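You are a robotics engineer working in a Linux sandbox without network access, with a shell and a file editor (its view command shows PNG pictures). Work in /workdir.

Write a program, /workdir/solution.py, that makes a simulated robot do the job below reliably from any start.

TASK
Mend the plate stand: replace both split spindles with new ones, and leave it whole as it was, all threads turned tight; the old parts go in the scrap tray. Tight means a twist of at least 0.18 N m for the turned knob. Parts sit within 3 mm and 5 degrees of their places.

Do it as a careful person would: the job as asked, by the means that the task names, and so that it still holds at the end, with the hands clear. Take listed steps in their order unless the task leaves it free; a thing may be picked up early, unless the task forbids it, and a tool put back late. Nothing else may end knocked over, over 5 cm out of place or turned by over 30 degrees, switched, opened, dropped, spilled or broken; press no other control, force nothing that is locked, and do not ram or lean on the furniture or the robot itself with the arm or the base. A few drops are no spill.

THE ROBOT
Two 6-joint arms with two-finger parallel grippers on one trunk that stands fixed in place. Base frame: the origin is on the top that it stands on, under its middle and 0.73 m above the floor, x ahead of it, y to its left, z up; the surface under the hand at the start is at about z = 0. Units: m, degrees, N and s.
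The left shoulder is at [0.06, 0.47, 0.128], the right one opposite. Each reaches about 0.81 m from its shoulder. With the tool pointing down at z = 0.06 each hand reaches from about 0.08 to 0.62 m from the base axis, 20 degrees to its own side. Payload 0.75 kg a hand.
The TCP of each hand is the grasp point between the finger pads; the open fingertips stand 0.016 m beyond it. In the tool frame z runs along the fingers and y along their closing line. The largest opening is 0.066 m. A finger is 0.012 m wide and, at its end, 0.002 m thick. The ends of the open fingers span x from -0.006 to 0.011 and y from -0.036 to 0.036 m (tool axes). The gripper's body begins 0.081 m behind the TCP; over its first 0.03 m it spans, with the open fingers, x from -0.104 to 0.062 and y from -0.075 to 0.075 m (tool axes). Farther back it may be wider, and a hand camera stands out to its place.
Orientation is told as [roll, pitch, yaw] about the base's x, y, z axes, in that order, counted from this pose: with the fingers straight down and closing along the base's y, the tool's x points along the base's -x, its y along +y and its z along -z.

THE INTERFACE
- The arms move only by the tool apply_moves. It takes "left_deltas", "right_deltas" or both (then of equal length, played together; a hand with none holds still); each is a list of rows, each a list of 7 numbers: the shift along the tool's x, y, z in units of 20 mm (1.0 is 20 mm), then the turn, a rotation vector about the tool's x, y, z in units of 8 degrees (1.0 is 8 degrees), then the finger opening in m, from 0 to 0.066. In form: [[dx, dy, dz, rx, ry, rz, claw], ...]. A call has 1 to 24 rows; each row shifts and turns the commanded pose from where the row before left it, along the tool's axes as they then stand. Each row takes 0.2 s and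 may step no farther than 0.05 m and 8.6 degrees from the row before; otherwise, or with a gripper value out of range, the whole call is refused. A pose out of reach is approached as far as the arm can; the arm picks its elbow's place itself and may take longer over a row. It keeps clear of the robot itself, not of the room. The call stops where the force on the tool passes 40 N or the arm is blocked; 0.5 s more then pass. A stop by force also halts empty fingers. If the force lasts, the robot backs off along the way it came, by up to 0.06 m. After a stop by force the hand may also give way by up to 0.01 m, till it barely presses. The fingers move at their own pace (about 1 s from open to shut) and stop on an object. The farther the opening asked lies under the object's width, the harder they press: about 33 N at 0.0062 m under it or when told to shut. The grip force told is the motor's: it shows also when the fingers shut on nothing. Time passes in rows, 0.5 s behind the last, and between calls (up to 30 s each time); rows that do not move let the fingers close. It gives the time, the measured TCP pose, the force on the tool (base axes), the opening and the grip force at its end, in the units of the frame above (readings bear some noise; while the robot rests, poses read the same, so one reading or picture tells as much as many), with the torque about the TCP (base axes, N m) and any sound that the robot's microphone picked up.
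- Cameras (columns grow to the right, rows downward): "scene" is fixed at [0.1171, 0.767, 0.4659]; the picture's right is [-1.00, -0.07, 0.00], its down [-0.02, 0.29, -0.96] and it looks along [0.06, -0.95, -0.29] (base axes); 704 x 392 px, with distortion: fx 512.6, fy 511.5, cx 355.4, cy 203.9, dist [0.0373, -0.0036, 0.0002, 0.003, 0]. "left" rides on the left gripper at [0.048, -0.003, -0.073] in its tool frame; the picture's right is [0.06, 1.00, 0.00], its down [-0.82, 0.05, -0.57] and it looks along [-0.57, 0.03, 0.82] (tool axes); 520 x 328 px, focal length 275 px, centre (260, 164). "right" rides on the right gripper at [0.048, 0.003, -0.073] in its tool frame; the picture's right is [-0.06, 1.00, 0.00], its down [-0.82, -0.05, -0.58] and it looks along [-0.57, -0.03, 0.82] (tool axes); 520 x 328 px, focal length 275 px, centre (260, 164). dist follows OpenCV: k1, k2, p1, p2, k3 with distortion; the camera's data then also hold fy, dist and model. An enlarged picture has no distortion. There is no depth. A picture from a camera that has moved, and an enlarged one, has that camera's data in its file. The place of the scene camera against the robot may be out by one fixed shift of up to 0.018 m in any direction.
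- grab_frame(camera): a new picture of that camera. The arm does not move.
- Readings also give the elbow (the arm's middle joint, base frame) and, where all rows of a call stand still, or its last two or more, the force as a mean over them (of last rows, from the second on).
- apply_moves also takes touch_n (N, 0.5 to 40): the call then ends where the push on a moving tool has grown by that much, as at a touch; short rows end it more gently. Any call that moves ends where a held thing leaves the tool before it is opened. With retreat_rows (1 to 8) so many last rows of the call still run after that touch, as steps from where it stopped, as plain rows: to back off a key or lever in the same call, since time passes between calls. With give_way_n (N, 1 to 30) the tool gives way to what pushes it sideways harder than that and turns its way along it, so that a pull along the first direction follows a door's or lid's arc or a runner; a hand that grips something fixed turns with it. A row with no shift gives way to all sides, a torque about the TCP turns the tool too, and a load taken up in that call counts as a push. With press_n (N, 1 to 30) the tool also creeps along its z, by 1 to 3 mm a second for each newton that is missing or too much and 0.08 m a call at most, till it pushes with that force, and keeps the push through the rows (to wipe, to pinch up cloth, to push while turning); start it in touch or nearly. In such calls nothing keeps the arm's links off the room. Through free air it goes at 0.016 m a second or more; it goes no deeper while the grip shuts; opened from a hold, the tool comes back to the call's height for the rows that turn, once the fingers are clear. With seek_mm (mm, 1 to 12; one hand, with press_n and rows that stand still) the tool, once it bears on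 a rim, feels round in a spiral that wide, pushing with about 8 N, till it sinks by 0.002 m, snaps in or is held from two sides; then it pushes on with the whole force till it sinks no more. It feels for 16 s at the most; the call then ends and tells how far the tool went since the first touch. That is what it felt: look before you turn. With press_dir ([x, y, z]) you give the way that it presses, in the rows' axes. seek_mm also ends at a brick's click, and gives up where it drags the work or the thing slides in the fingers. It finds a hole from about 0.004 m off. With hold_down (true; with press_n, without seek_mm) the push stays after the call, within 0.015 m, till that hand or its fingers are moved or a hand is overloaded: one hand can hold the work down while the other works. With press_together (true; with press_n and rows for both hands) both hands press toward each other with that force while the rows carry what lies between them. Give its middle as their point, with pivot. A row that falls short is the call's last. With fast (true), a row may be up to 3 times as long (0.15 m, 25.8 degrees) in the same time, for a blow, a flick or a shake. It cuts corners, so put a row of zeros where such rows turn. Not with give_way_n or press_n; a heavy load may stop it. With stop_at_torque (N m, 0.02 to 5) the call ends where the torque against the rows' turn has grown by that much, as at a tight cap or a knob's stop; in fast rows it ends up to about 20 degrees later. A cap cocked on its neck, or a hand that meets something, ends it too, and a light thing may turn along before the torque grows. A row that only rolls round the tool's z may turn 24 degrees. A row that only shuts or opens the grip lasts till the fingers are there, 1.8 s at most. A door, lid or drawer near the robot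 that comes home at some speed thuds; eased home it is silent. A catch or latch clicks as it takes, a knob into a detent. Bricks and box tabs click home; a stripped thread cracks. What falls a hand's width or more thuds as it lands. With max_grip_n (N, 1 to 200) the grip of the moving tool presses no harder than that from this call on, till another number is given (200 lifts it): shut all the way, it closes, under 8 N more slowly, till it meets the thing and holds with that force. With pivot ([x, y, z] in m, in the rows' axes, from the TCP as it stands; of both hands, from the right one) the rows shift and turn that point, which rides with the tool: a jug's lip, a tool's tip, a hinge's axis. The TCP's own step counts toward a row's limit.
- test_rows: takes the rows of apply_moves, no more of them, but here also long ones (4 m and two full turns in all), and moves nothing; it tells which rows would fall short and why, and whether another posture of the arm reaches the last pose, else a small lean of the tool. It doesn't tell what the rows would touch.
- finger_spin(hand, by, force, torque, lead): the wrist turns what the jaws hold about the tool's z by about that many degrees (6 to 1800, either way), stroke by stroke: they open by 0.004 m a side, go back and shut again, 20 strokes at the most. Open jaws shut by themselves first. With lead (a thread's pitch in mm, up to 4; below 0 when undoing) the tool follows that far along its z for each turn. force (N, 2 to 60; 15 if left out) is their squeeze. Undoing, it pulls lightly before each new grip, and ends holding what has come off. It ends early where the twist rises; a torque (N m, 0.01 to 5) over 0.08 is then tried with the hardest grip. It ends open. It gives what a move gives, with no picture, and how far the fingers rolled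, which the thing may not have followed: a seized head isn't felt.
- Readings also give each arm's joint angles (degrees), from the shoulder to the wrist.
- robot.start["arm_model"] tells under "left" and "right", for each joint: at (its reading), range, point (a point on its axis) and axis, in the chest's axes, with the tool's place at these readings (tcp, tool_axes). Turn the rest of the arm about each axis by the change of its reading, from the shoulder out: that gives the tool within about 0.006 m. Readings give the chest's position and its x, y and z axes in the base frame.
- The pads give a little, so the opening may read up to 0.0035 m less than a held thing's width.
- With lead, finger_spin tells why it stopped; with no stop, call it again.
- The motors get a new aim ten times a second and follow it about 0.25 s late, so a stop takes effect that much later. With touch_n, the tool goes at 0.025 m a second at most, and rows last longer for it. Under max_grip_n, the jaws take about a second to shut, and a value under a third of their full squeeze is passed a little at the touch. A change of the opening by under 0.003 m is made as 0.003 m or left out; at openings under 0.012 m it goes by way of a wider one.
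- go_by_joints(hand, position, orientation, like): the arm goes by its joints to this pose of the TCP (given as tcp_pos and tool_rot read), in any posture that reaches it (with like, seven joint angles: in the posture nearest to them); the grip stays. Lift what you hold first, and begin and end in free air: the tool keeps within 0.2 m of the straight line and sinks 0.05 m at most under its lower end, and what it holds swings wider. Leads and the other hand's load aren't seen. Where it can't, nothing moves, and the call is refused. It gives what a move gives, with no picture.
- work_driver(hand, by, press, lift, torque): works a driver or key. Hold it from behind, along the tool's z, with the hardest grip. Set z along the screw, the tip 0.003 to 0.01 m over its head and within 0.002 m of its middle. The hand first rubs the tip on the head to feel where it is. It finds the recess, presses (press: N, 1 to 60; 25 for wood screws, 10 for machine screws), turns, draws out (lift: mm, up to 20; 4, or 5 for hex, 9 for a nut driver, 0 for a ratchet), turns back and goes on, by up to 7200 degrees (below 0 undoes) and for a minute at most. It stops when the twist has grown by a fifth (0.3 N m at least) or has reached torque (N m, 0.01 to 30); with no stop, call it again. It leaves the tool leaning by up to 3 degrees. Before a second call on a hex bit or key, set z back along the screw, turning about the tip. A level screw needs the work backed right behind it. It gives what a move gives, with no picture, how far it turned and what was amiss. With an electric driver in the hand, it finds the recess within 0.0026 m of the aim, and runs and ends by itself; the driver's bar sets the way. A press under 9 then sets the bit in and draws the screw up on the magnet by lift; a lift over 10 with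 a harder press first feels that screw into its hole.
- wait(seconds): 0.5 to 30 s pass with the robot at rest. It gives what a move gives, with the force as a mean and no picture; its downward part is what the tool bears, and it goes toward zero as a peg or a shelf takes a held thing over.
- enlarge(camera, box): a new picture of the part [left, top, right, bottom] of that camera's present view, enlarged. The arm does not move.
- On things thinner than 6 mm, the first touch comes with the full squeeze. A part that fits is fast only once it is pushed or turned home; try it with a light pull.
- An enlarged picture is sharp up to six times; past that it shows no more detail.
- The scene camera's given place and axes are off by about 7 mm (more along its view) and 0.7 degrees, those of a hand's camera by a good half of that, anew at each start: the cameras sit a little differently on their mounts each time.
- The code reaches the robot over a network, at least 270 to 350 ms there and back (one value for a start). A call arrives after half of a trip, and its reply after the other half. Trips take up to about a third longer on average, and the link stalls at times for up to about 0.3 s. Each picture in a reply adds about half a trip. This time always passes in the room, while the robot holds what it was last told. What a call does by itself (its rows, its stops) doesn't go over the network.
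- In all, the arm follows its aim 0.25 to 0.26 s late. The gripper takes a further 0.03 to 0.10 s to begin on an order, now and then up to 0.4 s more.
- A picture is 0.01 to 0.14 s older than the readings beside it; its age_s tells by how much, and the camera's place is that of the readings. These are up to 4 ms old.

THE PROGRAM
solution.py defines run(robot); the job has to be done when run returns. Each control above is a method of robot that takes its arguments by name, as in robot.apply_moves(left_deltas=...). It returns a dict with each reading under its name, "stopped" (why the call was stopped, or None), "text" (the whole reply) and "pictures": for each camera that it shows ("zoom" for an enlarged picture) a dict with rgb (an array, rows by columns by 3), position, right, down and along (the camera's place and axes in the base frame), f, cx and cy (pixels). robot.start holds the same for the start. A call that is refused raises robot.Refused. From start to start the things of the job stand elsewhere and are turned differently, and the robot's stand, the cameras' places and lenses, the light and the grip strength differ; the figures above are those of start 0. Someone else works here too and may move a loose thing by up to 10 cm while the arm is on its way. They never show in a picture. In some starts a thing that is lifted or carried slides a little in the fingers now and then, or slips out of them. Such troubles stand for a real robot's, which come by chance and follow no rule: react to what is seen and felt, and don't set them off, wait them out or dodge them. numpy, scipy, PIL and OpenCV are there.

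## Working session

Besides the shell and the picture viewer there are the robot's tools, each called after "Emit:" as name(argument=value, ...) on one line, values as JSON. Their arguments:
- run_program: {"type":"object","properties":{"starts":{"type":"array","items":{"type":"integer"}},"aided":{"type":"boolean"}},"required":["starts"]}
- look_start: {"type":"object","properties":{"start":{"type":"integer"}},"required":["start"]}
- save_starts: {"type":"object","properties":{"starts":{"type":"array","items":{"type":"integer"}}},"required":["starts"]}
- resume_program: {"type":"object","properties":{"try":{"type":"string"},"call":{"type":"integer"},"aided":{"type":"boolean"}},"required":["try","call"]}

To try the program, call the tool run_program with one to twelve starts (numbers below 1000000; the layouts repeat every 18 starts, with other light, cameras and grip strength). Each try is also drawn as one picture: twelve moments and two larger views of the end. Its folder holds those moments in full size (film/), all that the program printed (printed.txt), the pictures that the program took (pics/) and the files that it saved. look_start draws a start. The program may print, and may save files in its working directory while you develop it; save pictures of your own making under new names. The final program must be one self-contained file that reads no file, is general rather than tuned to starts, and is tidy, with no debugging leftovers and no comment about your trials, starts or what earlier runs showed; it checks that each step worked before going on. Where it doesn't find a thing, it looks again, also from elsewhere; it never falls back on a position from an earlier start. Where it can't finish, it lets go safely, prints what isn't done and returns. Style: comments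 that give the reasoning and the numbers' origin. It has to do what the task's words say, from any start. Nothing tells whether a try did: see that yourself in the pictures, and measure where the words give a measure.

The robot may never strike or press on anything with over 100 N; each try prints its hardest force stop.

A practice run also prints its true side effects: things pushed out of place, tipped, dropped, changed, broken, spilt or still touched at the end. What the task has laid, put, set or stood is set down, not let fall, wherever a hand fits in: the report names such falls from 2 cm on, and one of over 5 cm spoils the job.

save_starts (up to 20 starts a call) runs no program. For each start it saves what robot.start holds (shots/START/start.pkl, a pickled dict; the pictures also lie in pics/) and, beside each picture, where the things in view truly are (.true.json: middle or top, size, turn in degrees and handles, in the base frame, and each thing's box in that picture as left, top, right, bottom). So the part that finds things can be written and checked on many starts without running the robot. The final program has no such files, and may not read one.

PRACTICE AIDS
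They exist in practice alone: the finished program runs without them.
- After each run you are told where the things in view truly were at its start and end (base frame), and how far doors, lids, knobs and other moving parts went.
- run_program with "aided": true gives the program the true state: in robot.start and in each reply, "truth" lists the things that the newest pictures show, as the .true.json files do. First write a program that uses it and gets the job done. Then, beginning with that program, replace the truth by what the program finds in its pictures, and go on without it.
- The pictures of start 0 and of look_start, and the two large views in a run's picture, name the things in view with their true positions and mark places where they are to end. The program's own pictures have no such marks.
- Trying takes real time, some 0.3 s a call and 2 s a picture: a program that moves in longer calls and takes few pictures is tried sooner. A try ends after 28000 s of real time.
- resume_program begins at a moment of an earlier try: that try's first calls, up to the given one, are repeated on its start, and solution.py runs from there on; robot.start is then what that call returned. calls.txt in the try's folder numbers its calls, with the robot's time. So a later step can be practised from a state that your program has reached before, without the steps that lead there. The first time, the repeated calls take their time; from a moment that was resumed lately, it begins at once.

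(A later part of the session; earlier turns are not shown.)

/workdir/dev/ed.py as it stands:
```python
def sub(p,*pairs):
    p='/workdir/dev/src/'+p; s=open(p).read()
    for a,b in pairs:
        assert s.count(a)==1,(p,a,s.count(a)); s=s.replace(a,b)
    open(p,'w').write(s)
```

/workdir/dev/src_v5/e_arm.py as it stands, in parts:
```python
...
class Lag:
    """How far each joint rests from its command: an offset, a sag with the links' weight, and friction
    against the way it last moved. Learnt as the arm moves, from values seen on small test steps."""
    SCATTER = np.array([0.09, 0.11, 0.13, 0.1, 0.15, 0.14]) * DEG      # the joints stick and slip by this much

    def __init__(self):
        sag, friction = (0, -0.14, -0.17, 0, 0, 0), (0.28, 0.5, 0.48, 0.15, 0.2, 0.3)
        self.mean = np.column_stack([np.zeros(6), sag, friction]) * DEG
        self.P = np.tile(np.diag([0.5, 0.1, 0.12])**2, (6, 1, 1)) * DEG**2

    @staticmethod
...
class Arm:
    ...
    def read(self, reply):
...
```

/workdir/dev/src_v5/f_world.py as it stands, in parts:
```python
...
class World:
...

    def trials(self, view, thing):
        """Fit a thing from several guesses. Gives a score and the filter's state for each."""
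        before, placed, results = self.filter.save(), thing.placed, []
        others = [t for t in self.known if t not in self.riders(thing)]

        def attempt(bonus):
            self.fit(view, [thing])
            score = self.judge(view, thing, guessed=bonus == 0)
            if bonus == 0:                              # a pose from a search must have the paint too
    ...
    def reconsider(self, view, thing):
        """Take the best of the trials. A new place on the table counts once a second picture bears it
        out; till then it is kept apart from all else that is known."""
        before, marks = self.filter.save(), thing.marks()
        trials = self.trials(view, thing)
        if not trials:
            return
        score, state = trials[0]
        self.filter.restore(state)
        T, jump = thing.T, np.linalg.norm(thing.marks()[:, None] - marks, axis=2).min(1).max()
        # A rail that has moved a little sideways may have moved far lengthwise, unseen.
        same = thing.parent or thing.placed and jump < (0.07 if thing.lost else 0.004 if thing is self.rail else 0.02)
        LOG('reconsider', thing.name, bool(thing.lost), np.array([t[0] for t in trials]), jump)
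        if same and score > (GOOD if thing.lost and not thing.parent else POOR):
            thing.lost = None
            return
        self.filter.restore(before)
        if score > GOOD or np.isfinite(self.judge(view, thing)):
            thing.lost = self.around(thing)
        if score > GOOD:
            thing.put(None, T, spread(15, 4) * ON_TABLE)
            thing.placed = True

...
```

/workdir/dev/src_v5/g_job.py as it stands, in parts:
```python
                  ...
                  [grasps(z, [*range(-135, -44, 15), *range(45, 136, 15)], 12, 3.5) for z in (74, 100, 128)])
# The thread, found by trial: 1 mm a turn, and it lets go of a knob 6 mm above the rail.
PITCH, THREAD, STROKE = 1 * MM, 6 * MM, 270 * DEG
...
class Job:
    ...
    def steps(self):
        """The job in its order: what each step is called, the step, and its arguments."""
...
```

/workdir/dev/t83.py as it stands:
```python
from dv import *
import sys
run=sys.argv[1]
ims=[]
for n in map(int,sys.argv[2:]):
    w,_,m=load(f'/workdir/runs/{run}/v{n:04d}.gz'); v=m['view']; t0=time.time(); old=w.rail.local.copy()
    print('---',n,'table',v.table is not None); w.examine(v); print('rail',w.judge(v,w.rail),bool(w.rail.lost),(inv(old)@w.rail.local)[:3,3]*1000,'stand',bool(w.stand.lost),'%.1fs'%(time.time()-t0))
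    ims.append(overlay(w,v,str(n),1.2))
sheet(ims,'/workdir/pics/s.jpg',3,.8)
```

```bash
cd /workdir/dev; cat src/d_vision.py
```

```text
# ------------------------------------------------------------------ vision

# A finger's outline in the tool's frame (mm; y counts from the pad), measured in the hand's own
# pictures: up the near outer edge, over the tip and down the far inner edge. Then its knuckle.
FINGER = np.array([(16.75, 19.15, -25), (8.16, 1.69, 16.61), (8.16, 0.08, 16.61), (-1.68, 0, 16.45),
                   (-15.55, 3.82, -22)])
KNUCKLE = np.array([(31, 4, -46), (31, 80, -46)])
MOUNT = spread(4, 0.3)                              # how far off a hand's camera sits on its mount
# Relative changes of red, green and blue become one of brightness and two of hue, so that the light
# does not matter. The woods differ little in hue, so hue counts more.
TONES = np.array([(1 / 3, 3, 0), (1 / 3, -3, 2), (1 / 3, 0, -2)], np.float32)


def finger(points, gap, side):
    return (points * MM + [0, gap / 2, 0]) * [1, side, 1]


class View:
    """One picture, with the frame of the camera that took it."""

    def __init__(self, picture, camera):
        self.camera, self.rgb, self.f = camera, picture["rgb"], picture["f"]
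        self.centre = np.array([picture["cx"], picture["cy"]]) - 0.5
        self.size = np.array(self.rgb.shape[1::-1])
        if "dist" in picture:
            def matrix(fy):
                return np.array([[self.f, 0, self.centre[0]], [0, fy, self.centre[1]], [0, 0, 1]])
            self.rgb = cv2.undistort(self.rgb, matrix(picture["fy"]), np.array(picture["dist"]), None, matrix(self.f))
        self.smooth = cv2.GaussianBlur(self.rgb.astype(np.float32), (0, 0), 0.7) + 12
        self.mask = np.zeros(self.rgb.shape[:2], np.uint8)      # the hand's own fingers
        self.balls = np.zeros((0, 4))                           # arms that may stand in the way
        self.T = camera.T

    def pixels(self, points):
        p = (np.asarray(points) - self.T[:3, 3]) @ self.T[:3, :3]
        return p[..., :2] / np.maximum(p[..., 2:], 1e-3) * self.f + self.centre

    def rays(self, pixels):
        d = (np.asarray(pixels, float) - self.centre) / self.f
        return unit(np.concatenate([d, np.ones_like(d[..., :1])], -1) @ self.T[:3, :3].T)

    def mask_fingers(self, tool, gap):
        for side in (-1, 1):
            blade = self.pixels(apply(tool, finger(FINGER, gap, side)))
            knuckle = self.pixels(apply(tool, finger(KNUCKLE, gap, side)))
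            far = blade[4] + 2 * (blade[4] - blade[3])
            for shape in ([*blade[:4], far], [blade[0], *knuckle, [knuckle[1, 0], far[1]], far]):
                cv2.fillPoly(self.mask, [np.clip(shape, -3e4, 3e4).astype(np.int32)], 1)
        self.mask = cv2.dilate(self.mask, np.ones((9, 9)))

    def inside(self, u, border=3):
        return (u > border).all(-1) & (u < self.size - 1 - border).all(-1)

    def visible(self, points, things):
        u = self.pixels(points)
        free = self.inside(u)
        free[free] = self.mask[u[free, 1].astype(int), u[free, 0].astype(int)] == 0
        eye = self.T[:3, 3]
        if len(self.balls):
            d, c = points[free] - eye, self.balls[:, :3] - eye
            t = np.clip(d @ c.T / (d * d).sum(1)[:, None], 0, 1)
            free[free] = (np.linalg.norm(t[..., None] * d[:, None] - c, axis=2) > self.balls[:, 3]).all(1)
        for thing in things:
            back = inv(thing.T)
            free[free] = ~thing.hides(apply(back, eye), apply(back, points[free]))
        return free

    def edges(self, things, others, step=5):
        """Where the things' edges should show: world points, pixels, normals and the thing's number."""
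        self.T, parts = self.camera.T, []
        for number, thing in enumerate(things):
            T = thing.T
            points, tangents = thing.outline(apply(inv(T), self.T[:3, 3]), step / self.f)
            parts.append(np.column_stack([apply(T, points), tangents @ T[:3, :3].T, np.full(len(points), number)]))
        parts = np.vstack(parts)
        parts = parts[self.visible(parts[:, :3], {*things, *others})]
        return self.project(parts[:, :3], parts[:, 3:6]) + (parts[:, 6].astype(int),)

    def project(self, points, tangents):
        u = self.pixels(points)
        return points, u, unit((self.pixels(points + 1e-4 * tangents) - u)[..., ::-1] * 1e4 * [1, -1])

    def steps_across(self, u, n, reach):
        """The steps in tone within `reach` pixels along the normals: offsets, strengths, tone changes."""
        k, rgb = np.arange(-reach - 2, reach + 3), 0
        for aside in (-1.5, 0, 1.5):
            at = ((u + aside * n[:, ::-1] * [1, -1])[:, None] + k[:, None] * n[:, None]).astype(np.float32)
            rgb += cv2.remap(self.smooth, at[..., 0], at[..., 1], cv2.INTER_LINEAR, borderMode=cv2.BORDER_REPLICATE)
        slope, level = (rgb[:, 2:] - rgb[:, :-2]) / 2, rgb[:, 2:-2]
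        changes = [s / level @ TONES for s in (slope[:, :-2], slope[:, 1:-1], slope[:, 2:])]
        a, b, c = np.linalg.norm(changes, axis=-1)
        offsets = k[2:-2] + np.clip(0.5 * (a - c) / np.minimum(a - 2 * b + c, -1e-9), -0.5, 0.5)
        return offsets, np.where((b >= a) & (b > c), b, 0), changes[1]

    def agreement(self, things, others):
        """The things' edge points that should show, and by how much better each lies on a step in the picture
        than 4 pixels beside one. The mean is 0.4 to 0.8 for a right pose, mostly under 0.25 for a wrong one."""
        points, u, n, _ = self.edges(things, others, step=3)
        if len(u) < 8:
            return points, np.zeros(len(u))
        offsets, strength, _ = self.steps_across(u, n, 6)
        strength = strength**2 / (strength**2 + 0.04**2)
        left, on, right = ((strength * np.exp(-0.5 * (offsets - aside)**2)).max(1) for aside in (-4, 0, 4))
        return points, on - (left + right) / 2

    def sensitivity(self, points, n):
        """Pixels along the normal per small world shift and turn of the points."""
        R = self.T[:3, :3]
        p = (points - self.T[:3, 3]) @ R
        J = (np.column_stack([n, -(n * p[:, :2]).sum(1) / p[:, 2]]) * (self.f / p[:, 2:])) @ R.T
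        return np.hstack([J, np.cross(points, J)])

    def edge_maps(self):
        """For eight directions, how much an edge that runs that way stands out near each pixel."""
        tones = np.log(self.smooth) @ TONES
        gx, gy = cv2.Sobel(tones, -1, 1, 0) / 8, cv2.Sobel(tones, -1, 0, 1) / 8
        total, maps = (gx**2 + gy**2).sum(2), []
        for a in np.arange(8) * np.pi / 8:
            share = ((gx * np.cos(a) + gy * np.sin(a))**2).sum(2) / (total + 1e-9)
            m = (share**3 * total / (total + 0.04**2)).astype(np.float32)
            m = cv2.GaussianBlur(cv2.dilate(m, np.ones((3, 3))), (0, 0), 1.5)
            m -= cv2.blur(m, (21, 21))
            m[self.mask > 0] = m[[0, -1]] = m[:, [0, -1]] = 0
            maps.append(m)
        return np.array(maps)

    def colours(self, u):
        rgb = np.log(self.smooth[u[..., 1].astype(int), u[..., 0].astype(int)])
        return np.stack([rgb[..., 0] - rgb[..., 1], rgb[..., 1] - rgb[..., 2], rgb.mean(-1)], -1)

    def table_colour(self, things, otherwise):
        """The commonest colour where the table in front of the robot should show."""
        spots = np.mgrid[4:43, -40:41, 0:1].reshape(3, -1).T * 0.01
        colours = self.colours(self.pixels(spots[self.visible(spots, things)]) + 0.5)
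        if len(colours) < 80:
            return otherwise
        some = colours[::len(colours) // 40]
        alike = np.linalg.norm(some[:, None, :2] - colours[:, :2], axis=2) < 0.05
        return np.median(colours[alike[alike.sum(1).argmax()]], 0)

    def paints(self, u):
        """For pixels, how likely each of the paints is."""
        off = (self.colours(u + 0.5) - self.table)[..., None, :] - PAINTS[:, 0]
        odds = np.exp(-0.5 * ((off / PAINTS[:, 1])**2).sum(-1)) / PAINTS[:, 1].prod(1) + 1e-9
        odds /= odds.sum(-1, keepdims=True)
        odds[..., PAPER] += 0.7 * (odds[..., WOOD] + odds[..., PALE])       # it bears drawings of the stand
        return odds

    def paints_on(self, thing, others):
        """The paints on what shows of a thing. A spindle that lies down may have gloss or a crack along its
        top, so its flanks count as well."""
        points = apply(thing.T, thing.core)
        points = points[self.visible(points, set(others) - {thing})]
        aside = np.outer((0, -1, 1), np.cross(thing.T[:3, 2], Z)) * 3.5 * MM * thing.thin
        return self.paints(np.clip(self.pixels(points + aside[:, None]), 0, self.size - 1)).max(0)

    def support(self, u, n):
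        """Sum of the edge maps over the last axis of pixels and normals."""
        way = np.round(np.arctan2(n[..., 1], n[..., 0]) * 8 / np.pi).astype(int) % 8
        u = np.clip(np.round(u), 0, self.size - 1).astype(int)
        return self.edge_maps[way, u[..., 1], u[..., 0]].sum(-1)


def match(offsets, strength, H, z, sigma):
    """Softly pair edge points with the steps in the picture and solve for the whitened errors `z`."""
    dz = np.zeros_like(z)
    for _ in range(5):
        fit = strength * np.exp(-0.5 * ((offsets - (H @ dz)[:, None]) / sigma)**2)
        total = fit.sum(1)
        target, weight = (fit * offsets).sum(1) / (total + 1e-9), total / (total + 0.15)
        # Neighbouring points on an edge err alike, so each counts as half a measurement.
        weighted = H.T * weight * 0.5 / sigma**2
        information = weighted @ H + np.eye(len(z))
        dz = np.linalg.solve(information, weighted @ target - z)
    return dz, information, weight


def calibrate_camera(view, shut, tool, gap, rng):
    """Find how a hand's camera sits on its mount from the outline of the open fingers: first by trying many
    shifts, as their faces have shading edges too, then exactly. They are dark, but a lit face may be as bright
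    as the table. So it also counts where the picture differs from the one with `shut` fingers."""
    def outline():
        view.T, parts = view.camera.T, []
        for side, k in itertools.product((-1, 1), (0, 2, 3)):
            a, b = apply(tool.T, finger(FINGER[k:k + 2], gap, side))
            along = np.linspace(*{0: (0.3, 0.97, 20), 2: (0.2, 0.8, 8), 3: (0.03, 0.95, 24)}[k])
            parts.append(view.project(a + np.outer(along, b - a), side * (a - b)))
        parts = [np.concatenate(part) for part in zip(*parts)]
        return [part[view.inside(parts[1])] for part in parts]

    (points, _, n), best = outline(), np.zeros((1, 3))
    changed = np.minimum(np.linalg.norm(np.log(view.smooth / shut.smooth) @ TONES, axis=2), 0.4)
    cues = np.stack([np.log(view.smooth.mean(2)), -changed], -1)
    for reach, aside in ((6 * MM, 5), (2 * MM, 3), (0.7 * MM, 2)):
        shifts = best[rng.integers(len(best), size=4000)] + rng.normal(size=(4000, 3)) * reach
        u = view.pixels(points - shifts[:, None])
        outer, inner = (np.clip(np.round(u + side * aside * n), 0, view.size - 1).astype(int) for side in (1, -1))
        contrast = cues[outer[..., 1], outer[..., 0]] - cues[inner[..., 1], inner[..., 0]]
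        best = shifts[np.argsort(-np.clip(contrast, -0.3, 0.7).mean(1) @ (1, 3))[:20]]
    view.camera.put(tool, inv(tool.T) @ pose(best[0]) @ view.T, MOUNT)
    filter_ = tool.filter
    S = filter_.root()
    z = np.zeros(S.shape[1])
    for reach, sigma in ((5, 2), (4, 1.2), (3, 0.7), (3, 0.6)):
        points, u, n = outline()
        offsets, strength, slope = view.steps_across(u, n, reach)
        strength = np.where(slope[..., 0] > 0, strength, 0)**2
        H = view.sensitivity(points, n) @ (tool.jacobian() - view.camera.jacobian()) @ S
        dz, information, _ = match(offsets, strength / (strength + 0.1**2), H, z, sigma)
        z += dz
        filter_.correct(S @ dz)
    filter_.P = S @ np.linalg.solve(information, S.T)


def align(view, things, others, S, rng):
    """Where the filter is too unsure to pair edges one by one: draw likely errors, keep those under
    which the edges lie best on the picture's, and draw again around them."""
    points, u, n, owner = view.edges(things, others, step=7)
    if len(u) < 8:
        return np.zeros(S.shape[1])
    H, camera = np.zeros((len(u), 2, S.shape[1])), view.camera.jacobian()
    for number, thing in enumerate(things):
        mine, A = owner == number, (thing.jacobian() - camera) @ S
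        for axis in (0, 1):
            H[mine, axis] = view.sensitivity(points[mine], np.tile(np.eye(2)[axis], (mine.sum(), 1))) @ A
    U, size, V = np.linalg.svd(H.reshape(2 * len(u), -1) / np.sqrt(len(u)), full_matrices=False)
    keep = size > 0.8                                   # the errors that move the edges by about a pixel
    if size[0] < 2:
        return np.zeros(S.shape[1])
    modes = (U * size)[:, keep].T * np.sqrt(len(u))
    best, reach = np.zeros((1, keep.sum())), np.full(keep.sum(), 1.3)
    for count in (6000, 2400, 1600, 1000, 600):
        draws = best[rng.integers(len(best), size=count)] + rng.normal(size=(count, keep.sum())) * reach
        draws = np.vstack([best, draws])
        score = np.concatenate([view.support(u + (d @ modes).reshape(len(d), -1, 2), n)
                                for d in np.array_split(draws, 8)]) / len(u) - 0.002 * (draws**2).sum(1)
        best = draws[np.argsort(-score)[:count // 100]]
        reach = np.minimum(reach * 0.75, count / 1000 / size[keep])
    return V[keep].T @ best[0]


def fit_edges(view, things, others, rng):
    """Refine the filter until the things' edges lie on the picture's."""
    filter_ = view.camera.filter
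    S = filter_.root()
    z = align(view, things, others, S, rng)
    filter_.correct(S @ z)
    for sigma in (3.5, 2.2, 1.4, 0.9, 0.9):
        points, u, n, owner = view.edges(things, others)
        if len(u) < 8:
            return
        offsets, strength, _ = view.steps_across(u, n, int(2.2 * sigma + 2))
        J, camera = view.sensitivity(points, n), view.camera.jacobian()
        H = np.zeros((len(u), len(z)))
        for number, thing in enumerate(things):
            H[owner == number] = J[owner == number] @ ((thing.jacobian() - camera) @ S)
        dz, information, _ = match(offsets, strength**2 / (strength**2 + 0.025**2), H, z, sigma)
        z += dz
        filter_.correct(S @ dz)
    filter_.P = S @ np.linalg.solve(information, S.T)
    view.T = view.camera.T


def search(view, group, others, centre, reach, swing, rng):
    """The best few poses on the table for a thing and what stands on it, each with the way it rests:
    within `reach` of `centre` (x, y, yaw) and turned from that by no more than `swing`.
    They are judged by its paint, bare table around it, the edges that show from above, and by how much
    of the paint in the picture it accounts for. The table may seem too high or low to a camera."""
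    thing, view.T = group[0], view.camera.T
    pixels = np.stack(np.meshgrid(*(np.arange(0, size, 2) for size in view.size)), -1).reshape(-1, 2)
    rays = view.rays(pixels)
    ground = view.T[:3, 3] + rays * view.T[2, 3] / np.maximum(-rays[:, 2:], 0.1)
    paints, shown = view.paints(pixels), view.visible(ground, others)
    # Walls look like paper and bright table like the block, so these two go by their wooden drawings and spindles.
    mass = (paints[:, WOOD if thing.paint in (PAPER, PALE) else thing.paint] > 0.8) * shown + 1e-9
    spots = rng.choice(pixels, 40, p=mass / mass.sum()).astype(np.float32)
    paints[~shown] = 0.25                                   # hidden: neither for nor against
    paints = paints.astype(np.float32).reshape((view.size[1] + 1) // 2, -1, len(PAINTS))
    paints = cv2.GaussianBlur(cv2.dilate(paints, np.ones((2, 2))) if thing.thin else paints, (0, 0), 0.8)
    slop = np.sqrt(view.camera.doubt(np.array([*centre[:2], 0]))[2, 2])
    found = []
    for rest in thing.rests:
        core, rims = [], []
        for part in group:
            T = rest @ inv(thing.T) @ part.T
            core.append(np.column_stack([apply(T, part.core), np.full(len(part.core), part.paint)]))
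            eye = apply(inv(T), Z)
            points, tangents = part.outline(eye, 0.005)
            rims.append(np.hstack([apply(T, points), apply(T, points + MM * tangents)])[~part.hides(eye, points)])
        core, rims = (rng.permutation(np.vstack(a))[:70] for a in (core, rims))
        corners = apply(rest, thing.corners())[:, :2]
        around = turn(2, np.arange(16) * np.pi / 8)[..., 0]
        around[:, :2] = corners.mean(0) + (np.ptp(corners, axis=0) / 2 + 0.012) * np.clip(around[:, :2] * 1.5, -1, 1)
        points = np.vstack([core[:, :3], around, rims[:, :3], rims[:, 3:]]).astype(np.float32)
        paint, n = np.r_[core[:, 3], [TABLE] * 16].astype(int), len(core)
        spacing = 0.008 + 0.05 * np.linalg.norm(np.ptp(core[:, :3], axis=0))

        def score(draws):
            M = (inv(view.T) @ flat(*draws.T))[:, :3].astype(np.float32)
            p = points @ np.swapaxes(M[..., :3], 1, 2) + M[:, None, :, 3]
            scale = view.f / np.maximum(p[..., 2:], 1e-3)
            u = p[..., :2] * scale + view.centre.astype(np.float32)
            cell = np.clip(u[:, :n + 16], 0, view.size - 1).astype(int) // 2
            hits = paints[cell[..., 1], cell[..., 0], paint]
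            inner, (on, beyond) = hits[:, :n].mean(1), np.split(u[:, n + 16:], 2, 1)
            if thing.paint == PAPER:                        # its face must be turned to the camera
                inner *= (unit(M[..., 3]) * M[..., 1]).sum(1) > 0.2
            total, fair = inner.copy(), inner > np.quantile(inner, 0.85 * (len(draws) > 1000))
            edges = view.support(on[fair], (beyond - on)[fair, :, ::-1] * [1, -1]) / len(rims)
            gaps = (spots**2).sum(1) - 2 * u[fair, :n] @ spots.T + (u[fair, :n]**2).sum(2, keepdims=True)
            explained = (gaps < (spacing * scale[fair, :n])**2).any(1).mean(1)
            total[fair] += 0.4 * hits[fair, n:].mean(1) + inner[fair] * 2.5 * edges + explained
            return total - 0.02 * (draws[:, 3] / slop)**2

        draws = rng.uniform(-1, 1, (int(8000 + 1.6e5 * reach**2), 4)) * [reach, reach, swing, slop] + [*centre, 0]
        for step in (0.015, 0.01, 0.007, 0.004, 0.002, 0.001):
            scores = np.concatenate([score(d) for d in np.array_split(draws, len(draws) // 2000 + 3)])
            order, best = np.argsort(-scores)[:2000], []
            while len(order) and len(best) < 20:            # the best draw of each neighbourhood
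                best.append(order[0])
                off = draws[order] - draws[order[0]]
                order = order[(np.hypot(*off[:, :2].T) > 0.025 + slop) | (np.cos(off[:, 2]) < 0.9)]
            best, scores = draws[best], scores[best]
            shifts = rng.normal(size=(2400 // len(best), *best.shape)) * step * [1, 1, 8, 0]
            sight = (best - [*view.T[:2, 3], 0, view.T[2, 3]]) * [1, 1, 0, 1] / view.T[2, 3]
            shifts += sight * rng.normal(size=(*shifts.shape[:2], 1)) * min(slop, 2 * step)
            draws = np.vstack([best, *(best + shifts)])
        found += [(s, flat(*draw) @ rest, rest) for s, draw in zip(scores, best)]
    return [f[1:] for f in sorted(found, key=lambda f: -f[0])[:3]]
```

```bash
cd /workdir/dev; PYTHONPATH=. python3 - <<'E'
from ed import sub
sub('g_job.py',("# The thread, found by trial: 1 mm a turn,","# The thread, as measured on the stand: 1 mm a turn,"))
sub('e_arm.py',("Learnt as the arm moves, from values seen on small test steps.","Learnt as the arm moves, starting from values measured on small steps."))
sub('f_world.py',('''    def trials(self, view, thing):''','''    def refits(self, view, thing):'''),
 ('''"""Take the best of the trials. A new''','''"""Take the best of the refits. A new'''),
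 ('''        trials = self.trials(view, thing)
        if not trials:
            return
        score, state = trials[0]''','''        refits = self.refits(view, thing)
        if not refits:
            return
        score, state = refits[0]'''),
 ("np.array([t[0] for t in trials])","np.array([t[0] for t in refits])"))
E
grep -n "trials" src/*.py *.py | grep -v -E "^(core|final|shipped|harness)" | head; python3 build.py; python3 build.py ship; cd ..; awk 'length>120{print FILENAME": "FNR": "length}' solution.py; python3 -c "import ast;ast.parse(open('solution.py').read())"; cp solution.py dev/shipped_058.py; cd dev; export OPENBLAS_NUM_THREADS=1; python3 t83.py 057_start820 394; python3 t14.py 3
```

```text
t57.py:12:        R=w.trials(v,t); a='-'
t57.py:15:        R=w.trials(v,t); b='-'
--- 394 table True
#0 reconsider top rail False [ 0.63  0.56  0.41 -0.36] 0.013
#0 reconsider scrap tray False [0.33 0.35 0.33 0.22 0.11 0.07] 0.001
rail 0.6387587630895422 True [ 0.7  12.33 -0.  ] stand False 3.0s
layout 3
   [ 32.24  16.67 -11.97  78.11  78.11]
 plate r 0 m14; knob l 0 m11; knob r 0 m14; top r l 35 m12; old s r 40 m14; old s r 40 m14; new s l 10 m14;v3.2/0.9  new s r 50 m14;v3.5/0.9  top r l 35 m12;v3.7/1.0  knob l 0 m14;v3.5/0.4  knob l 0 m12; knob r 0 m14;v3.5/0.5  knob r 0 m14;  slid 0.05371458582010749 11.968444491129281
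 plate r 0 m14;  slid 0.0 3.966008762641988e-16

   calls 426 cpu 26 rss 120
```

Emit:
run_program(starts=[900,901,902,903,904,905,906,907,908,909,910,911], aided=false)

```text
start 900: the program ran to its end; ended at 1452 s after 742 calls; force stops 0; side effects: none; picture: runs/058_start900/film.png
truly, at the start (base frame, m): plate stand middle [0.367, -0.047, 0.094], turned -90.0 degrees; top rail middle [0.322, -0.047, 0.166], turned -90.0 degrees; spindle middle [0.107, 0.15, 0.082], turned -118.0 degrees; spindle middle [0.322, -0.024, 0.096], turned -90.0 degrees; spindle middle [0.153, 0.126, 0.082], turned -18.0 degrees; spindle middle [0.322, -0.118, 0.096], turned -90.0 degrees; turned knob middle [0.322, 0.071, 0.193], turned -90.0 degrees; turned knob middle [0.322, -0.165, 0.193], turned -90.0 degrees; split spindle middle [0.322, 0.023, 0.096], turned -90.0 degrees; split spindle middle [0.322, -0.071, 0.096], turned -90.0 degrees; scrap tray top [0.26, -0.255, 0.004], turned -90.0 degrees; spindle block middle [0.13, 0.138, 0.011], turned -118.0 degrees; scrap tray middle [0.26, -0.255, 0.015], turned -90.0 degrees; plate stand leaflet middle [0.577, 0.017, 0.133], turned -93.0 degrees
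truly, at the end (base frame, m): plate stand middle [0.368, -0.044, 0.094], turned -91.0 degrees; top rail middle [0.323, -0.043, 0.166], turned -91.0 degrees; spindle middle [0.323, -0.067, 0.096], turned -93.0 degrees; spindle middle [0.323, -0.02, 0.096], turned -91.0 degrees; spindle middle [0.324, 0.027, 0.096], turned 156.0 degrees; spindle middle [0.322, -0.114, 0.096], turned -91.0 degrees; turned knob middle [0.325, 0.074, 0.193], turned -50.0 degrees; turned knob middle [0.322, -0.162, 0.193], turned 49.0 degrees; split spindle middle [0.256, -0.229, 0.011], turned 83.0 degrees; split spindle middle [0.257, -0.264, 0.011], turned -93.0 degrees; scrap tray top [0.26, -0.255, 0.004], turned -90.0 degrees; scrap tray middle [0.26, -0.255, 0.015], turned -90.0 degrees
Trying again: the knob is not where it was.

start 901: the program ran to its end; ended at 1361 s after 730 calls; force stops 0; side effects: none; picture: runs/058_start901/film.png
truly, at the start (base frame, m): plate stand middle [0.205, -0.039, 0.094], turned -61.0 degrees; top rail middle [0.165, -0.06, 0.166], turned -61.0 degrees; spindle middle [0.231, 0.182, 0.082], turned -87.0 degrees; spindle middle [0.154, -0.04, 0.096], turned -61.0 degrees; spindle middle [0.283, 0.185, 0.082], turned 13.0 degrees; spindle middle [0.2, -0.122, 0.096], turned -61.0 degrees; turned knob middle [0.108, 0.043, 0.193], turned -61.0 degrees; turned knob middle [0.223, -0.164, 0.193], turned -61.0 degrees; split spindle middle [0.131, 0.001, 0.096], turned -61.0 degrees; split spindle middle [0.177, -0.081, 0.096], turned -61.0 degrees; scrap tray top [0.16, -0.255, 0.004], turned -90.0 degrees; spindle block middle [0.257, 0.184, 0.011], turned -87.0 degrees; plate stand leaflet middle [0.501, -0.002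, 0.133], turned -98.0 degrees; scrap tray middle [0.16, -0.255, 0.015], turned -90.0 degrees
truly, at the end (base frame, m): plate stand middle [0.209, -0.03, 0.094], turned -64.0 degrees; top rail middle [0.168, -0.049, 0.166], turned -64.0 degrees; spindle middle [0.137, 0.014, 0.096], turned 76.0 degrees; spindle middle [0.158, -0.029, 0.096], turned -64.0 degrees; spindle middle [0.179, -0.071, 0.096], turned 24.0 degrees; spindle middle [0.199, -0.113, 0.096], turned -64.0 degrees; turned knob middle [0.116, 0.056, 0.193], turned -120.0 degrees; turned knob middle [0.22, -0.156, 0.193], turned 81.0 degrees; split spindle middle [0.16, -0.254, 0.01], turned 83.0 degrees; split spindle middle [0.162, -0.284, 0.011], turned -86.0 degrees; scrap tray top [0.16, -0.255, 0.004], turned -90.0 degrees; scrap tray middle [0.16, -0.255, 0.015], turned -90.0 degrees; spindle block middle [0.257, 0.183, 0.011], turned -87.0 degrees

start 902: the program did not end by itself; ended at 11 s after 9 calls; force stops 0; side effects: none; picture: runs/058_start902/film.png
truly, at the start (base frame, m): plate stand middle [0.256, -0.042, 0.094], turned -100.0 degrees; top rail middle [0.212, -0.034, 0.166], turned -100.0 degrees; spindle middle [0.001, 0.142, 0.082], turned -81.0 degrees; spindle middle [0.216, -0.011, 0.096], turned -100.0 degrees; spindle middle [0.052, 0.149, 0.082], turned 19.0 degrees; spindle middle [0.2, -0.104, 0.096], turned -100.0 degrees; turned knob middle [0.232, 0.082, 0.193], turned -100.0 degrees; turned knob middle [0.192, -0.151, 0.193], turned -100.0 degrees; split spindle middle [0.224, 0.035, 0.096], turned -100.0 degrees; split spindle middle [0.208, -0.057, 0.096], turned -100.0 degrees; scrap tray top [0.16, -0.255, 0.004],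 turned -90.0 degrees; plate stand leaflet middle [0.485, -0.08, 0.133], turned -88.0 degrees; scrap tray middle [0.16, -0.255, 0.015], turned -90.0 degrees; spindle block middle [0.027, 0.145, 0.011], turned -81.0 degrees
truly, at the end (base frame, m): plate stand middle [0.256, -0.042, 0.094], turned -100.0 degrees; top rail middle [0.212, -0.034, 0.166], turned -100.0 degrees; spindle middle [0.001, 0.142, 0.082], turned -81.0 degrees; spindle middle [0.216, -0.011, 0.096], turned -100.0 degrees; spindle middle [0.052, 0.149, 0.082], turned 19.0 degrees; spindle middle [0.2, -0.104, 0.096], turned -100.0 degrees; turned knob middle [0.232, 0.082, 0.193], turned -100.0 degrees; turned knob middle [0.192, -0.151, 0.193], turned -100.0 degrees; split spindle middle [0.224, 0.035, 0.096], turned -100.0 degrees; split spindle middle [0.208, -0.057, 0.096], turned -100.0 degrees; scrap tray top [0.16, -0.255, 0.004], turned -90.0 degrees; plate stand leaflet middle [0.485, -0.08, 0.133], turned -88.0 degrees; scrap tray middle [0.16, -0.255, 0.015], turned -90.0 degrees; spindle block middle [0.027, 0.145, 0.011], turned -81.0 degrees

start 903: the program ran to its end; ended at 1495 s after 815 calls; force stops 0; side effects: none; picture: runs/058_start903/film.png
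truly, at the start (base frame, m): plate stand middle [0.179, -0.099, 0.094], turned -86.0 degrees; top rail middle [0.134, -0.102, 0.166], turned -86.0 degrees; spindle middle [0.229, 0.129, 0.082], turned -77.0 degrees; spindle middle [0.133, -0.079, 0.096], turned -86.0 degrees; spindle middle [0.279, 0.14, 0.082], turned 23.0 degrees; spindle middle [0.139, -0.173, 0.096], turned -86.0 degrees; turned knob middle [0.126, 0.015, 0.193], turned -86.0 degrees; turned knob middle [0.143, -0.22, 0.193], turned -86.0 degrees; split spindle middle [0.129, -0.032, 0.096], turned -86.0 degrees; split spindle middle [0.136, -0.126, 0.096], turned -86.0 degrees; scrap tray top [0.21, -0.305, 0.004], turned -90.0 degrees; plate stand leaflet middle [0.478, -0.162, 0.133], turned -75.0 degrees; scrap tray middle [0.21, -0.305, 0.015], turned -90.0 degrees
truly, at the end (base frame, m): plate stand middle [0.182, -0.095, 0.094], turned -88.0 degrees; top rail middle [0.138, -0.096, 0.166], turned -88.0 degrees; spindle middle [0.135, -0.026, 0.096], turned -102.0 degrees; spindle middle [0.136, -0.073, 0.096], turned -91.0 degrees; spindle middle [0.138, -0.12, 0.096], turned 108.0 degrees; spindle middle [0.139, -0.167, 0.096], turned -93.0 degrees; turned knob middle [0.134, 0.021, 0.193], turned 38.0 degrees; turned knob middle [0.141, -0.215, 0.193], turned 61.0 degrees; split spindle middle [0.206, -0.304, 0.01], turned 101.0 degrees; scrap tray top [0.21, -0.305, 0.004], turned -90.0 degrees; scrap tray middle [0.21, -0.305, 0.015], turned -90.0 degrees; plate stand leaflet middle [0.478, -0.162, 0.133], turned -75.0 degrees; spindle block middle [0.254, 0.135, 0.011], turned -76.0 degrees
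Trying again: the knob is not where it was.

start 904: the program ran to its end; ended at 1325 s after 703 calls; force stops 0; side effects: none; picture: runs/058_start904/film.png
truly, at the start (base frame, m): plate stand middle [0.358, -0.033, 0.094], turned -80.0 degrees; top rail middle [0.313, -0.041, 0.166], turned -80.0 degrees; spindle middle [0.142, 0.185, 0.082], turned -112.0 degrees; spindle middle [0.309, -0.017, 0.096], turned -80.0 degrees; spindle middle [0.191, 0.165, 0.082], turned -12.0 degrees; spindle middle [0.326, -0.11, 0.096], turned -80.0 degrees; turned knob middle [0.293, 0.076, 0.193], turned -80.0 degrees; turned knob middle [0.334, -0.157, 0.193], turned -80.0 degrees; split spindle middle [0.301, 0.029, 0.096], turned -80.0 degrees; split spindle middle [0.317, -0.064, 0.096], turned -80.0 degrees; scrap tray top [0.26, -0.255, 0.004], turned -90.0 degrees; spindle block middle [0.166, 0.175, 0.011], turned -112.0 degrees; scrap tray middle [0.26, -0.255, 0.015], turned -90.0 degrees; plate stand leaflet middle [0.599, 0.036, 0.133], turned -82.0 degrees
truly, at the end (base frame, m): plate stand middle [0.36, -0.021, 0.094], turned -83.0 degrees; top rail middle [0.315, -0.026, 0.166], turned -83.0 degrees; spindle middle [0.308, 0.043, 0.096], turned -70.0 degrees; spindle middle [0.313, -0.003, 0.096], turned -87.0 degrees; spindle middle [0.319, -0.05, 0.096], turned 83.0 degrees; spindle middle [0.324, -0.097, 0.096], turned -74.0 degrees; turned knob middle [0.302, 0.091, 0.193], turned 131.0 degrees; turned knob middle [0.329, -0.144, 0.193], turned 104.0 degrees; split spindle middle [0.255, -0.255, 0.01], turned -99.0 degrees; split spindle middle [0.258, -0.286, 0.011], turned 92.0 degrees; scrap tray top [0.26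, -0.255, 0.004], turned -90.0 degrees; scrap tray middle [0.26, -0.255, 0.015], turned -90.0 degrees; spindle block middle [0.164, 0.177, 0.011], turned -112.0 degrees

start 905: the program ran to its end; ended at 1479 s after 784 calls; force stops 0; side effects: none; picture: runs/058_start905/film.png
truly, at the start (base frame, m): plate stand middle [0.266, 0.159, 0.094], turned 113.0 degrees; top rail middle [0.308, 0.177, 0.166], turned 113.0 degrees; spindle middle [0.151, -0.084, 0.082], turned 66.0 degrees; spindle middle [0.317, 0.155, 0.096], turned 113.0 degrees; spindle middle [0.103, -0.063, 0.082], turned 166.0 degrees; spindle middle [0.28, 0.241, 0.096], turned 113.0 degrees; turned knob middle [0.355, 0.068, 0.193], turned 113.0 degrees; turned knob middle [0.261, 0.285, 0.193], turned 113.0 degrees; split spindle middle [0.336, 0.112, 0.096], turned 113.0 degrees; split spindle middle [0.298, 0.198, 0.096], turned 113.0 degrees; scrap tray middle [0.053, 0.198, 0.015], turned 4.0 degrees
truly, at the end (base frame, m): plate stand middle [0.266, 0.166, 0.094], turned 116.0 degrees; top rail middle [0.306, 0.185, 0.166], turned 116.0 degrees; spindle middle [0.296, 0.206, 0.096], turned 46.0 degrees; spindle middle [0.317, 0.164, 0.096], turned 116.0 degrees; spindle middle [0.338, 0.122, 0.096], turned -27.0 degrees; spindle middle [0.276, 0.249, 0.096], turned 116.0 degrees; turned knob middle [0.358, 0.079, 0.193], turned -125.0 degrees; turned knob middle [0.255, 0.291, 0.193], turned 96.0 degrees; split spindle middle [0.023, 0.198, 0.011], turned -179.0 degrees; split spindle middle [0.079, 0.199, 0.01], turned -3.0 degrees; scrap tray top [0.053, 0.198, 0.004], turned 4.0 degrees
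Trying again: the top rail is not where it was.

start 906: the program ran to its end; ended at 1291 s after 657 calls; force stops 0; side effects: none; picture: runs/058_start906/film.png
truly, at the start (base frame, m): plate stand middle [0.293, -0.034, 0.094], turned -78.0 degrees; top rail middle [0.249, -0.043, 0.166], turned -78.0 degrees; spindle middle [0.166, 0.201, 0.082], turned -111.0 degrees; spindle middle [0.244, -0.02, 0.096], turned -78.0 degrees; spindle middle [0.215, 0.182, 0.082], turned -11.0 degrees; spindle middle [0.263, -0.112, 0.096], turned -78.0 degrees; turned knob middle [0.225, 0.072, 0.193], turned -78.0 degrees; turned knob middle [0.273, -0.159, 0.193], turned -78.0 degrees; split spindle middle [0.235, 0.026, 0.096], turned -78.0 degrees; split spindle middle [0.254, -0.066, 0.096], turned -78.0 degrees; scrap tray top [0.26, -0.255, 0.004], turned -90.0 degrees; spindle block middle [0.191, 0.192, 0.011], turned -111.0 degrees; scrap tray middle [0.26, -0.255, 0.015], turned -90.0 degrees; plate stand leaflet middle [0.592, 0.015, 0.133], turned -91.0 degrees
truly, at the end (base frame, m): plate stand middle [0.296, -0.03, 0.094], turned -78.0 degrees; top rail middle [0.252, -0.039, 0.166], turned -78.0 degrees; spindle middle [0.238, 0.029, 0.096], turned -59.0 degrees; spindle middle [0.247, -0.016, 0.096], turned -78.0 degrees; spindle middle [0.257, -0.062, 0.096], turned 121.0 degrees; spindle middle [0.267, -0.108, 0.096], turned -78.0 degrees; turned knob middle [0.228, 0.076, 0.193], turned -52.0 degrees; turned knob middle [0.276, -0.155, 0.193], turned 87.0 degrees; split spindle middle [0.262, -0.237, 0.011], turned 79.0 degrees; split spindle middle [0.254, -0.283, 0.011], turned -87.0 degrees; scrap tray top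 [0.26, -0.255, 0.004], turned -90.0 degrees; scrap tray middle [0.26, -0.255, 0.015], turned -90.0 degrees; spindle block middle [0.191, 0.192, 0.011], turned -111.0 degrees

start 907: the program ran to its end; ended at 1448 s after 720 calls; force stops 0; side effects: none; picture: runs/058_start907/film.png
truly, at the start (base frame, m): plate stand middle [0.311, -0.025, 0.094], turned -89.0 degrees; top rail middle [0.266, -0.026, 0.166], turned -89.0 degrees; spindle middle [0.11, 0.06, 0.082], turned -79.0 degrees; spindle middle [0.265, -0.002, 0.096], turned -89.0 degrees; spindle middle [0.161, 0.07, 0.082], turned 21.0 degrees; spindle middle [0.267, -0.096, 0.096], turned -89.0 degrees; turned knob middle [0.264, 0.092, 0.193], turned -89.0 degrees; turned knob middle [0.267, -0.144, 0.193], turned -89.0 degrees; split spindle middle [0.265, 0.045, 0.096], turned -89.0 degrees; split spindle middle [0.266, -0.049, 0.096], turned -89.0 degrees; scrap tray top [0.26, -0.255, 0.004], turned -90.0 degrees; spindle block middle [0.136, 0.065, 0.011], turned -79.0 degrees; scrap tray middle [0.26, -0.255, 0.015], turned -90.0 degrees; plate stand leaflet middle [0.515, 0.064, 0.133], turned -86.0 degrees
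truly, at the end (base frame, m): plate stand middle [0.31, -0.02, 0.094], turned -88.0 degrees; top rail middle [0.266, -0.021, 0.166], turned -88.0 degrees; spindle middle [0.266, -0.045, 0.096], turned 24.0 degrees; spindle middle [0.264, 0.002, 0.096], turned -88.0 degrees; spindle middle [0.263, 0.049, 0.096], turned 122.0 degrees; spindle middle [0.267, -0.092, 0.096], turned -88.0 degrees; turned knob middle [0.261, 0.097, 0.193], turned 23.0 degrees; turned knob middle [0.269, -0.139, 0.193], turned 65.0 degrees; split spindle middle [0.261, -0.244, 0.011], turned 80.0 degrees; split spindle middle [0.259, -0.268, 0.011], turned 88.0 degrees; scrap tray middle [0.26, -0.255, 0.015], turned -90.0 degrees

start 908: the program ran to its end; ended at 1373 s after 692 calls; force stops 0; side effects: none; picture: runs/058_start908/film.png
truly, at the start (base frame, m): plate stand middle [0.338, -0.038, 0.094], turned -81.0 degrees; top rail middle [0.293, -0.045, 0.166], turned -81.0 degrees; spindle middle [0.122, 0.076, 0.082], turned -118.0 degrees; spindle middle [0.29, -0.022, 0.096], turned -81.0 degrees; spindle middle [0.168, 0.052, 0.082], turned -18.0 degrees; spindle middle [0.304, -0.114, 0.096], turned -81.0 degrees; turned knob middle [0.275, 0.072, 0.193], turned -81.0 degrees; turned knob middle [0.311, -0.161, 0.193], turned -81.0 degrees; split spindle middle [0.282, 0.025, 0.096], turned -81.0 degrees; split spindle middle [0.297, -0.068, 0.096], turned -81.0 degrees; scrap tray top [0.26, -0.255, 0.004], turned -90.0 degrees; spindle block middle [0.145, 0.064, 0.011], turned -118.0 degrees; scrap tray middle [0.26, -0.255, 0.015], turned -90.0 degrees; plate stand leaflet middle [0.563, -0.13, 0.133], turned -89.0 degrees
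truly, at the end (base frame, m): plate stand middle [0.337, -0.035, 0.094], turned -81.0 degrees; top rail middle [0.292, -0.043, 0.166], turned -81.0 degrees; spindle middle [0.296, -0.066, 0.096], turned -81.0 degrees; spindle middle [0.289, -0.019, 0.096], turned -81.0 degrees; spindle middle [0.281, 0.028, 0.096], turned 28.0 degrees; spindle middle [0.303, -0.112, 0.096], turned -81.0 degrees; turned knob middle [0.274, 0.074, 0.193], turned 0.0 degrees; turned knob middle [0.311, -0.159, 0.193], turned -55.0 degrees; split spindle middle [0.261, -0.254, 0.011], turned -99.0 degrees; split spindle middle [0.26, -0.284, 0.01], turned -93.0 degrees; scrap tray top [0.26, -0.255, 0.004], turned -90.0 degrees; scrap tray middle [0.26, -0.255, 0.015], turned -90.0 degrees

start 909: the program ran to its end; ended at 1300 s after 707 calls; force stops 0; side effects: none; picture: runs/058_start909/film.png
truly, at the start (base frame, m): plate stand middle [0.219, -0.086, 0.094], turned -95.0 degrees; top rail middle [0.174, -0.082, 0.166], turned -95.0 degrees; spindle middle [0.109, 0.107, 0.082], turned -85.0 degrees; spindle middle [0.176, -0.059, 0.096], turned -95.0 degrees; spindle middle [0.161, 0.112, 0.082], turned 15.0 degrees; spindle middle [0.168, -0.153, 0.096], turned -95.0 degrees; turned knob middle [0.183, 0.035, 0.193], turned -95.0 degrees; turned knob middle [0.164, -0.2, 0.193], turned -95.0 degrees; split spindle middle [0.179, -0.012, 0.096], turned -95.0 degrees; split spindle middle [0.172, -0.106, 0.096], turned -95.0 degrees; scrap tray top [0.21, -0.305, 0.004], turned -90.0 degrees; plate stand leaflet middle [0.454, -0.186, 0.133], turned -83.0 degrees; scrap tray middle [0.21, -0.305, 0.015], turned -90.0 degrees
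truly, at the end (base frame, m): plate stand middle [0.217, -0.083, 0.094], turned -94.0 degrees; top rail middle [0.172, -0.081, 0.166], turned -94.0 degrees; spindle middle [0.177, -0.009, 0.096], turned -20.0 degrees; spindle middle [0.174, -0.056, 0.096], turned -94.0 degrees; spindle middle [0.17, -0.104, 0.096], turned 95.0 degrees; spindle middle [0.167, -0.15, 0.096], turned -94.0 degrees; turned knob middle [0.181, 0.038, 0.193], turned 49.0 degrees; turned knob middle [0.163, -0.198, 0.193], turned -80.0 degrees; split spindle middle [0.208, -0.304, 0.01], turned 81.0 degrees; split spindle middle [0.212, -0.336, 0.011], turned -88.0 degrees; scrap tray top [0.21, -0.305, 0.004], turned -90.0 degrees; scrap tray middle [0.21, -0.305, 0.015], turned -90.0 degrees; plate stand leaflet middle [0.454, -0.186, 0.133], turned -83.0 degrees

start 910: the program ran to its end; ended at 1343 s after 719 calls; force stops 0; side effects: none; picture: runs/058_start910/film.png
truly, at the start (base frame, m): plate stand middle [0.295, -0.037, 0.094], turned -127.0 degrees; top rail middle [0.259, -0.009, 0.166], turned -127.0 degrees; spindle middle [0.18, 0.198, 0.082], turned -93.0 degrees; spindle middle [0.273, 0.009, 0.096], turned -127.0 degrees; spindle middle [0.232, 0.195, 0.082], turned 7.0 degrees; spindle middle [0.216, -0.065, 0.096], turned -127.0 degrees; turned knob middle [0.331, 0.085, 0.193], turned -127.0 degrees; turned knob middle [0.187, -0.103, 0.193], turned -127.0 degrees; split spindle middle [0.302, 0.047, 0.096], turned -127.0 degrees; split spindle middle [0.245, -0.028, 0.096], turned -127.0 degrees; scrap tray top [0.26, -0.255, 0.004], turned -90.0 degrees; spindle block middle [0.206, 0.196, 0.011], turned -93.0 degrees; scrap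 tray middle [0.26, -0.255, 0.015], turned -90.0 degrees
truly, at the end (base frame, m): plate stand middle [0.291, -0.026, 0.094], turned -124.0 degrees; top rail middle [0.253, -0.002, 0.166], turned -124.0 degrees; spindle middle [0.293, 0.057, 0.096], turned 87.0 degrees; spindle middle [0.266, 0.019, 0.096], turned -124.0 degrees; spindle middle [0.24, -0.021, 0.096], turned -164.0 degrees; spindle middle [0.214, -0.059, 0.096], turned -124.0 degrees; turned knob middle [0.319, 0.097, 0.193], turned 123.0 degrees; turned knob middle [0.188, -0.099, 0.193], turned 20.0 degrees; split spindle middle [0.254, -0.27, 0.01], turned -81.0 degrees; split spindle middle [0.257, -0.225, 0.011], turned -93.0 degrees; scrap tray top [0.26, -0.255, 0.004], turned -90.0 degrees; scrap tray middle [0.26, -0.255, 0.015], turned -90.0 degrees; spindle block middle [0.206, 0.199, 0.011], turned -93.0 degrees

start 911: the program ran to its end; ended at 1335 s after 670 calls; force stops 0; side effects: none; picture: runs/058_start911/film.png
truly, at the start (base frame, m): plate stand middle [0.337, -0.037, 0.094], turned -118.0 degrees; top rail middle [0.297, -0.017, 0.166], turned -118.0 degrees; spindle middle [0.254, 0.205, 0.082], turned -82.0 degrees; spindle middle [0.308, 0.004, 0.096], turned -118.0 degrees; spindle middle [0.306, 0.213, 0.082], turned 18.0 degrees; spindle middle [0.264, -0.079, 0.096], turned -118.0 degrees; turned knob middle [0.351, 0.088, 0.193], turned -118.0 degrees; turned knob middle [0.242, -0.121, 0.193], turned -118.0 degrees; split spindle middle [0.329, 0.046, 0.096], turned -118.0 degrees; split spindle middle [0.286, -0.037, 0.096], turned -118.0 degrees; scrap tray top [0.26, -0.255, 0.004], turned -90.0 degrees; spindle block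 middle [0.28, 0.209, 0.011], turned -82.0 degrees; scrap tray middle [0.26, -0.255, 0.015], turned -90.0 degrees; plate stand leaflet middle [0.605, -0.136, 0.133], turned -89.0 degrees
truly, at the end (base frame, m): plate stand middle [0.332, -0.031, 0.094], turned -114.0 degrees; top rail middle [0.291, -0.013, 0.166], turned -114.0 degrees; spindle middle [0.319, 0.052, 0.096], turned 96.0 degrees; spindle middle [0.3, 0.009, 0.096], turned -114.0 degrees; spindle middle [0.281, -0.034, 0.096], turned 4.0 degrees; spindle middle [0.262, -0.077, 0.096], turned -114.0 degrees; turned knob middle [0.338, 0.096, 0.193], turned 35.0 degrees; turned knob middle [0.243, -0.121, 0.193], turned 57.0 degrees; split spindle middle [0.26, -0.251, 0.01], turned -99.0 degrees; split spindle middle [0.261, -0.284, 0.011], turned -89.0 degrees; scrap tray top [0.26, -0.255, 0.004], turned -90.0 degrees; scrap tray middle [0.26, -0.255, 0.015], turned -90.0 degrees; spindle block middle [0.281, 0.209, 0.011], turned -82.0 degrees
```

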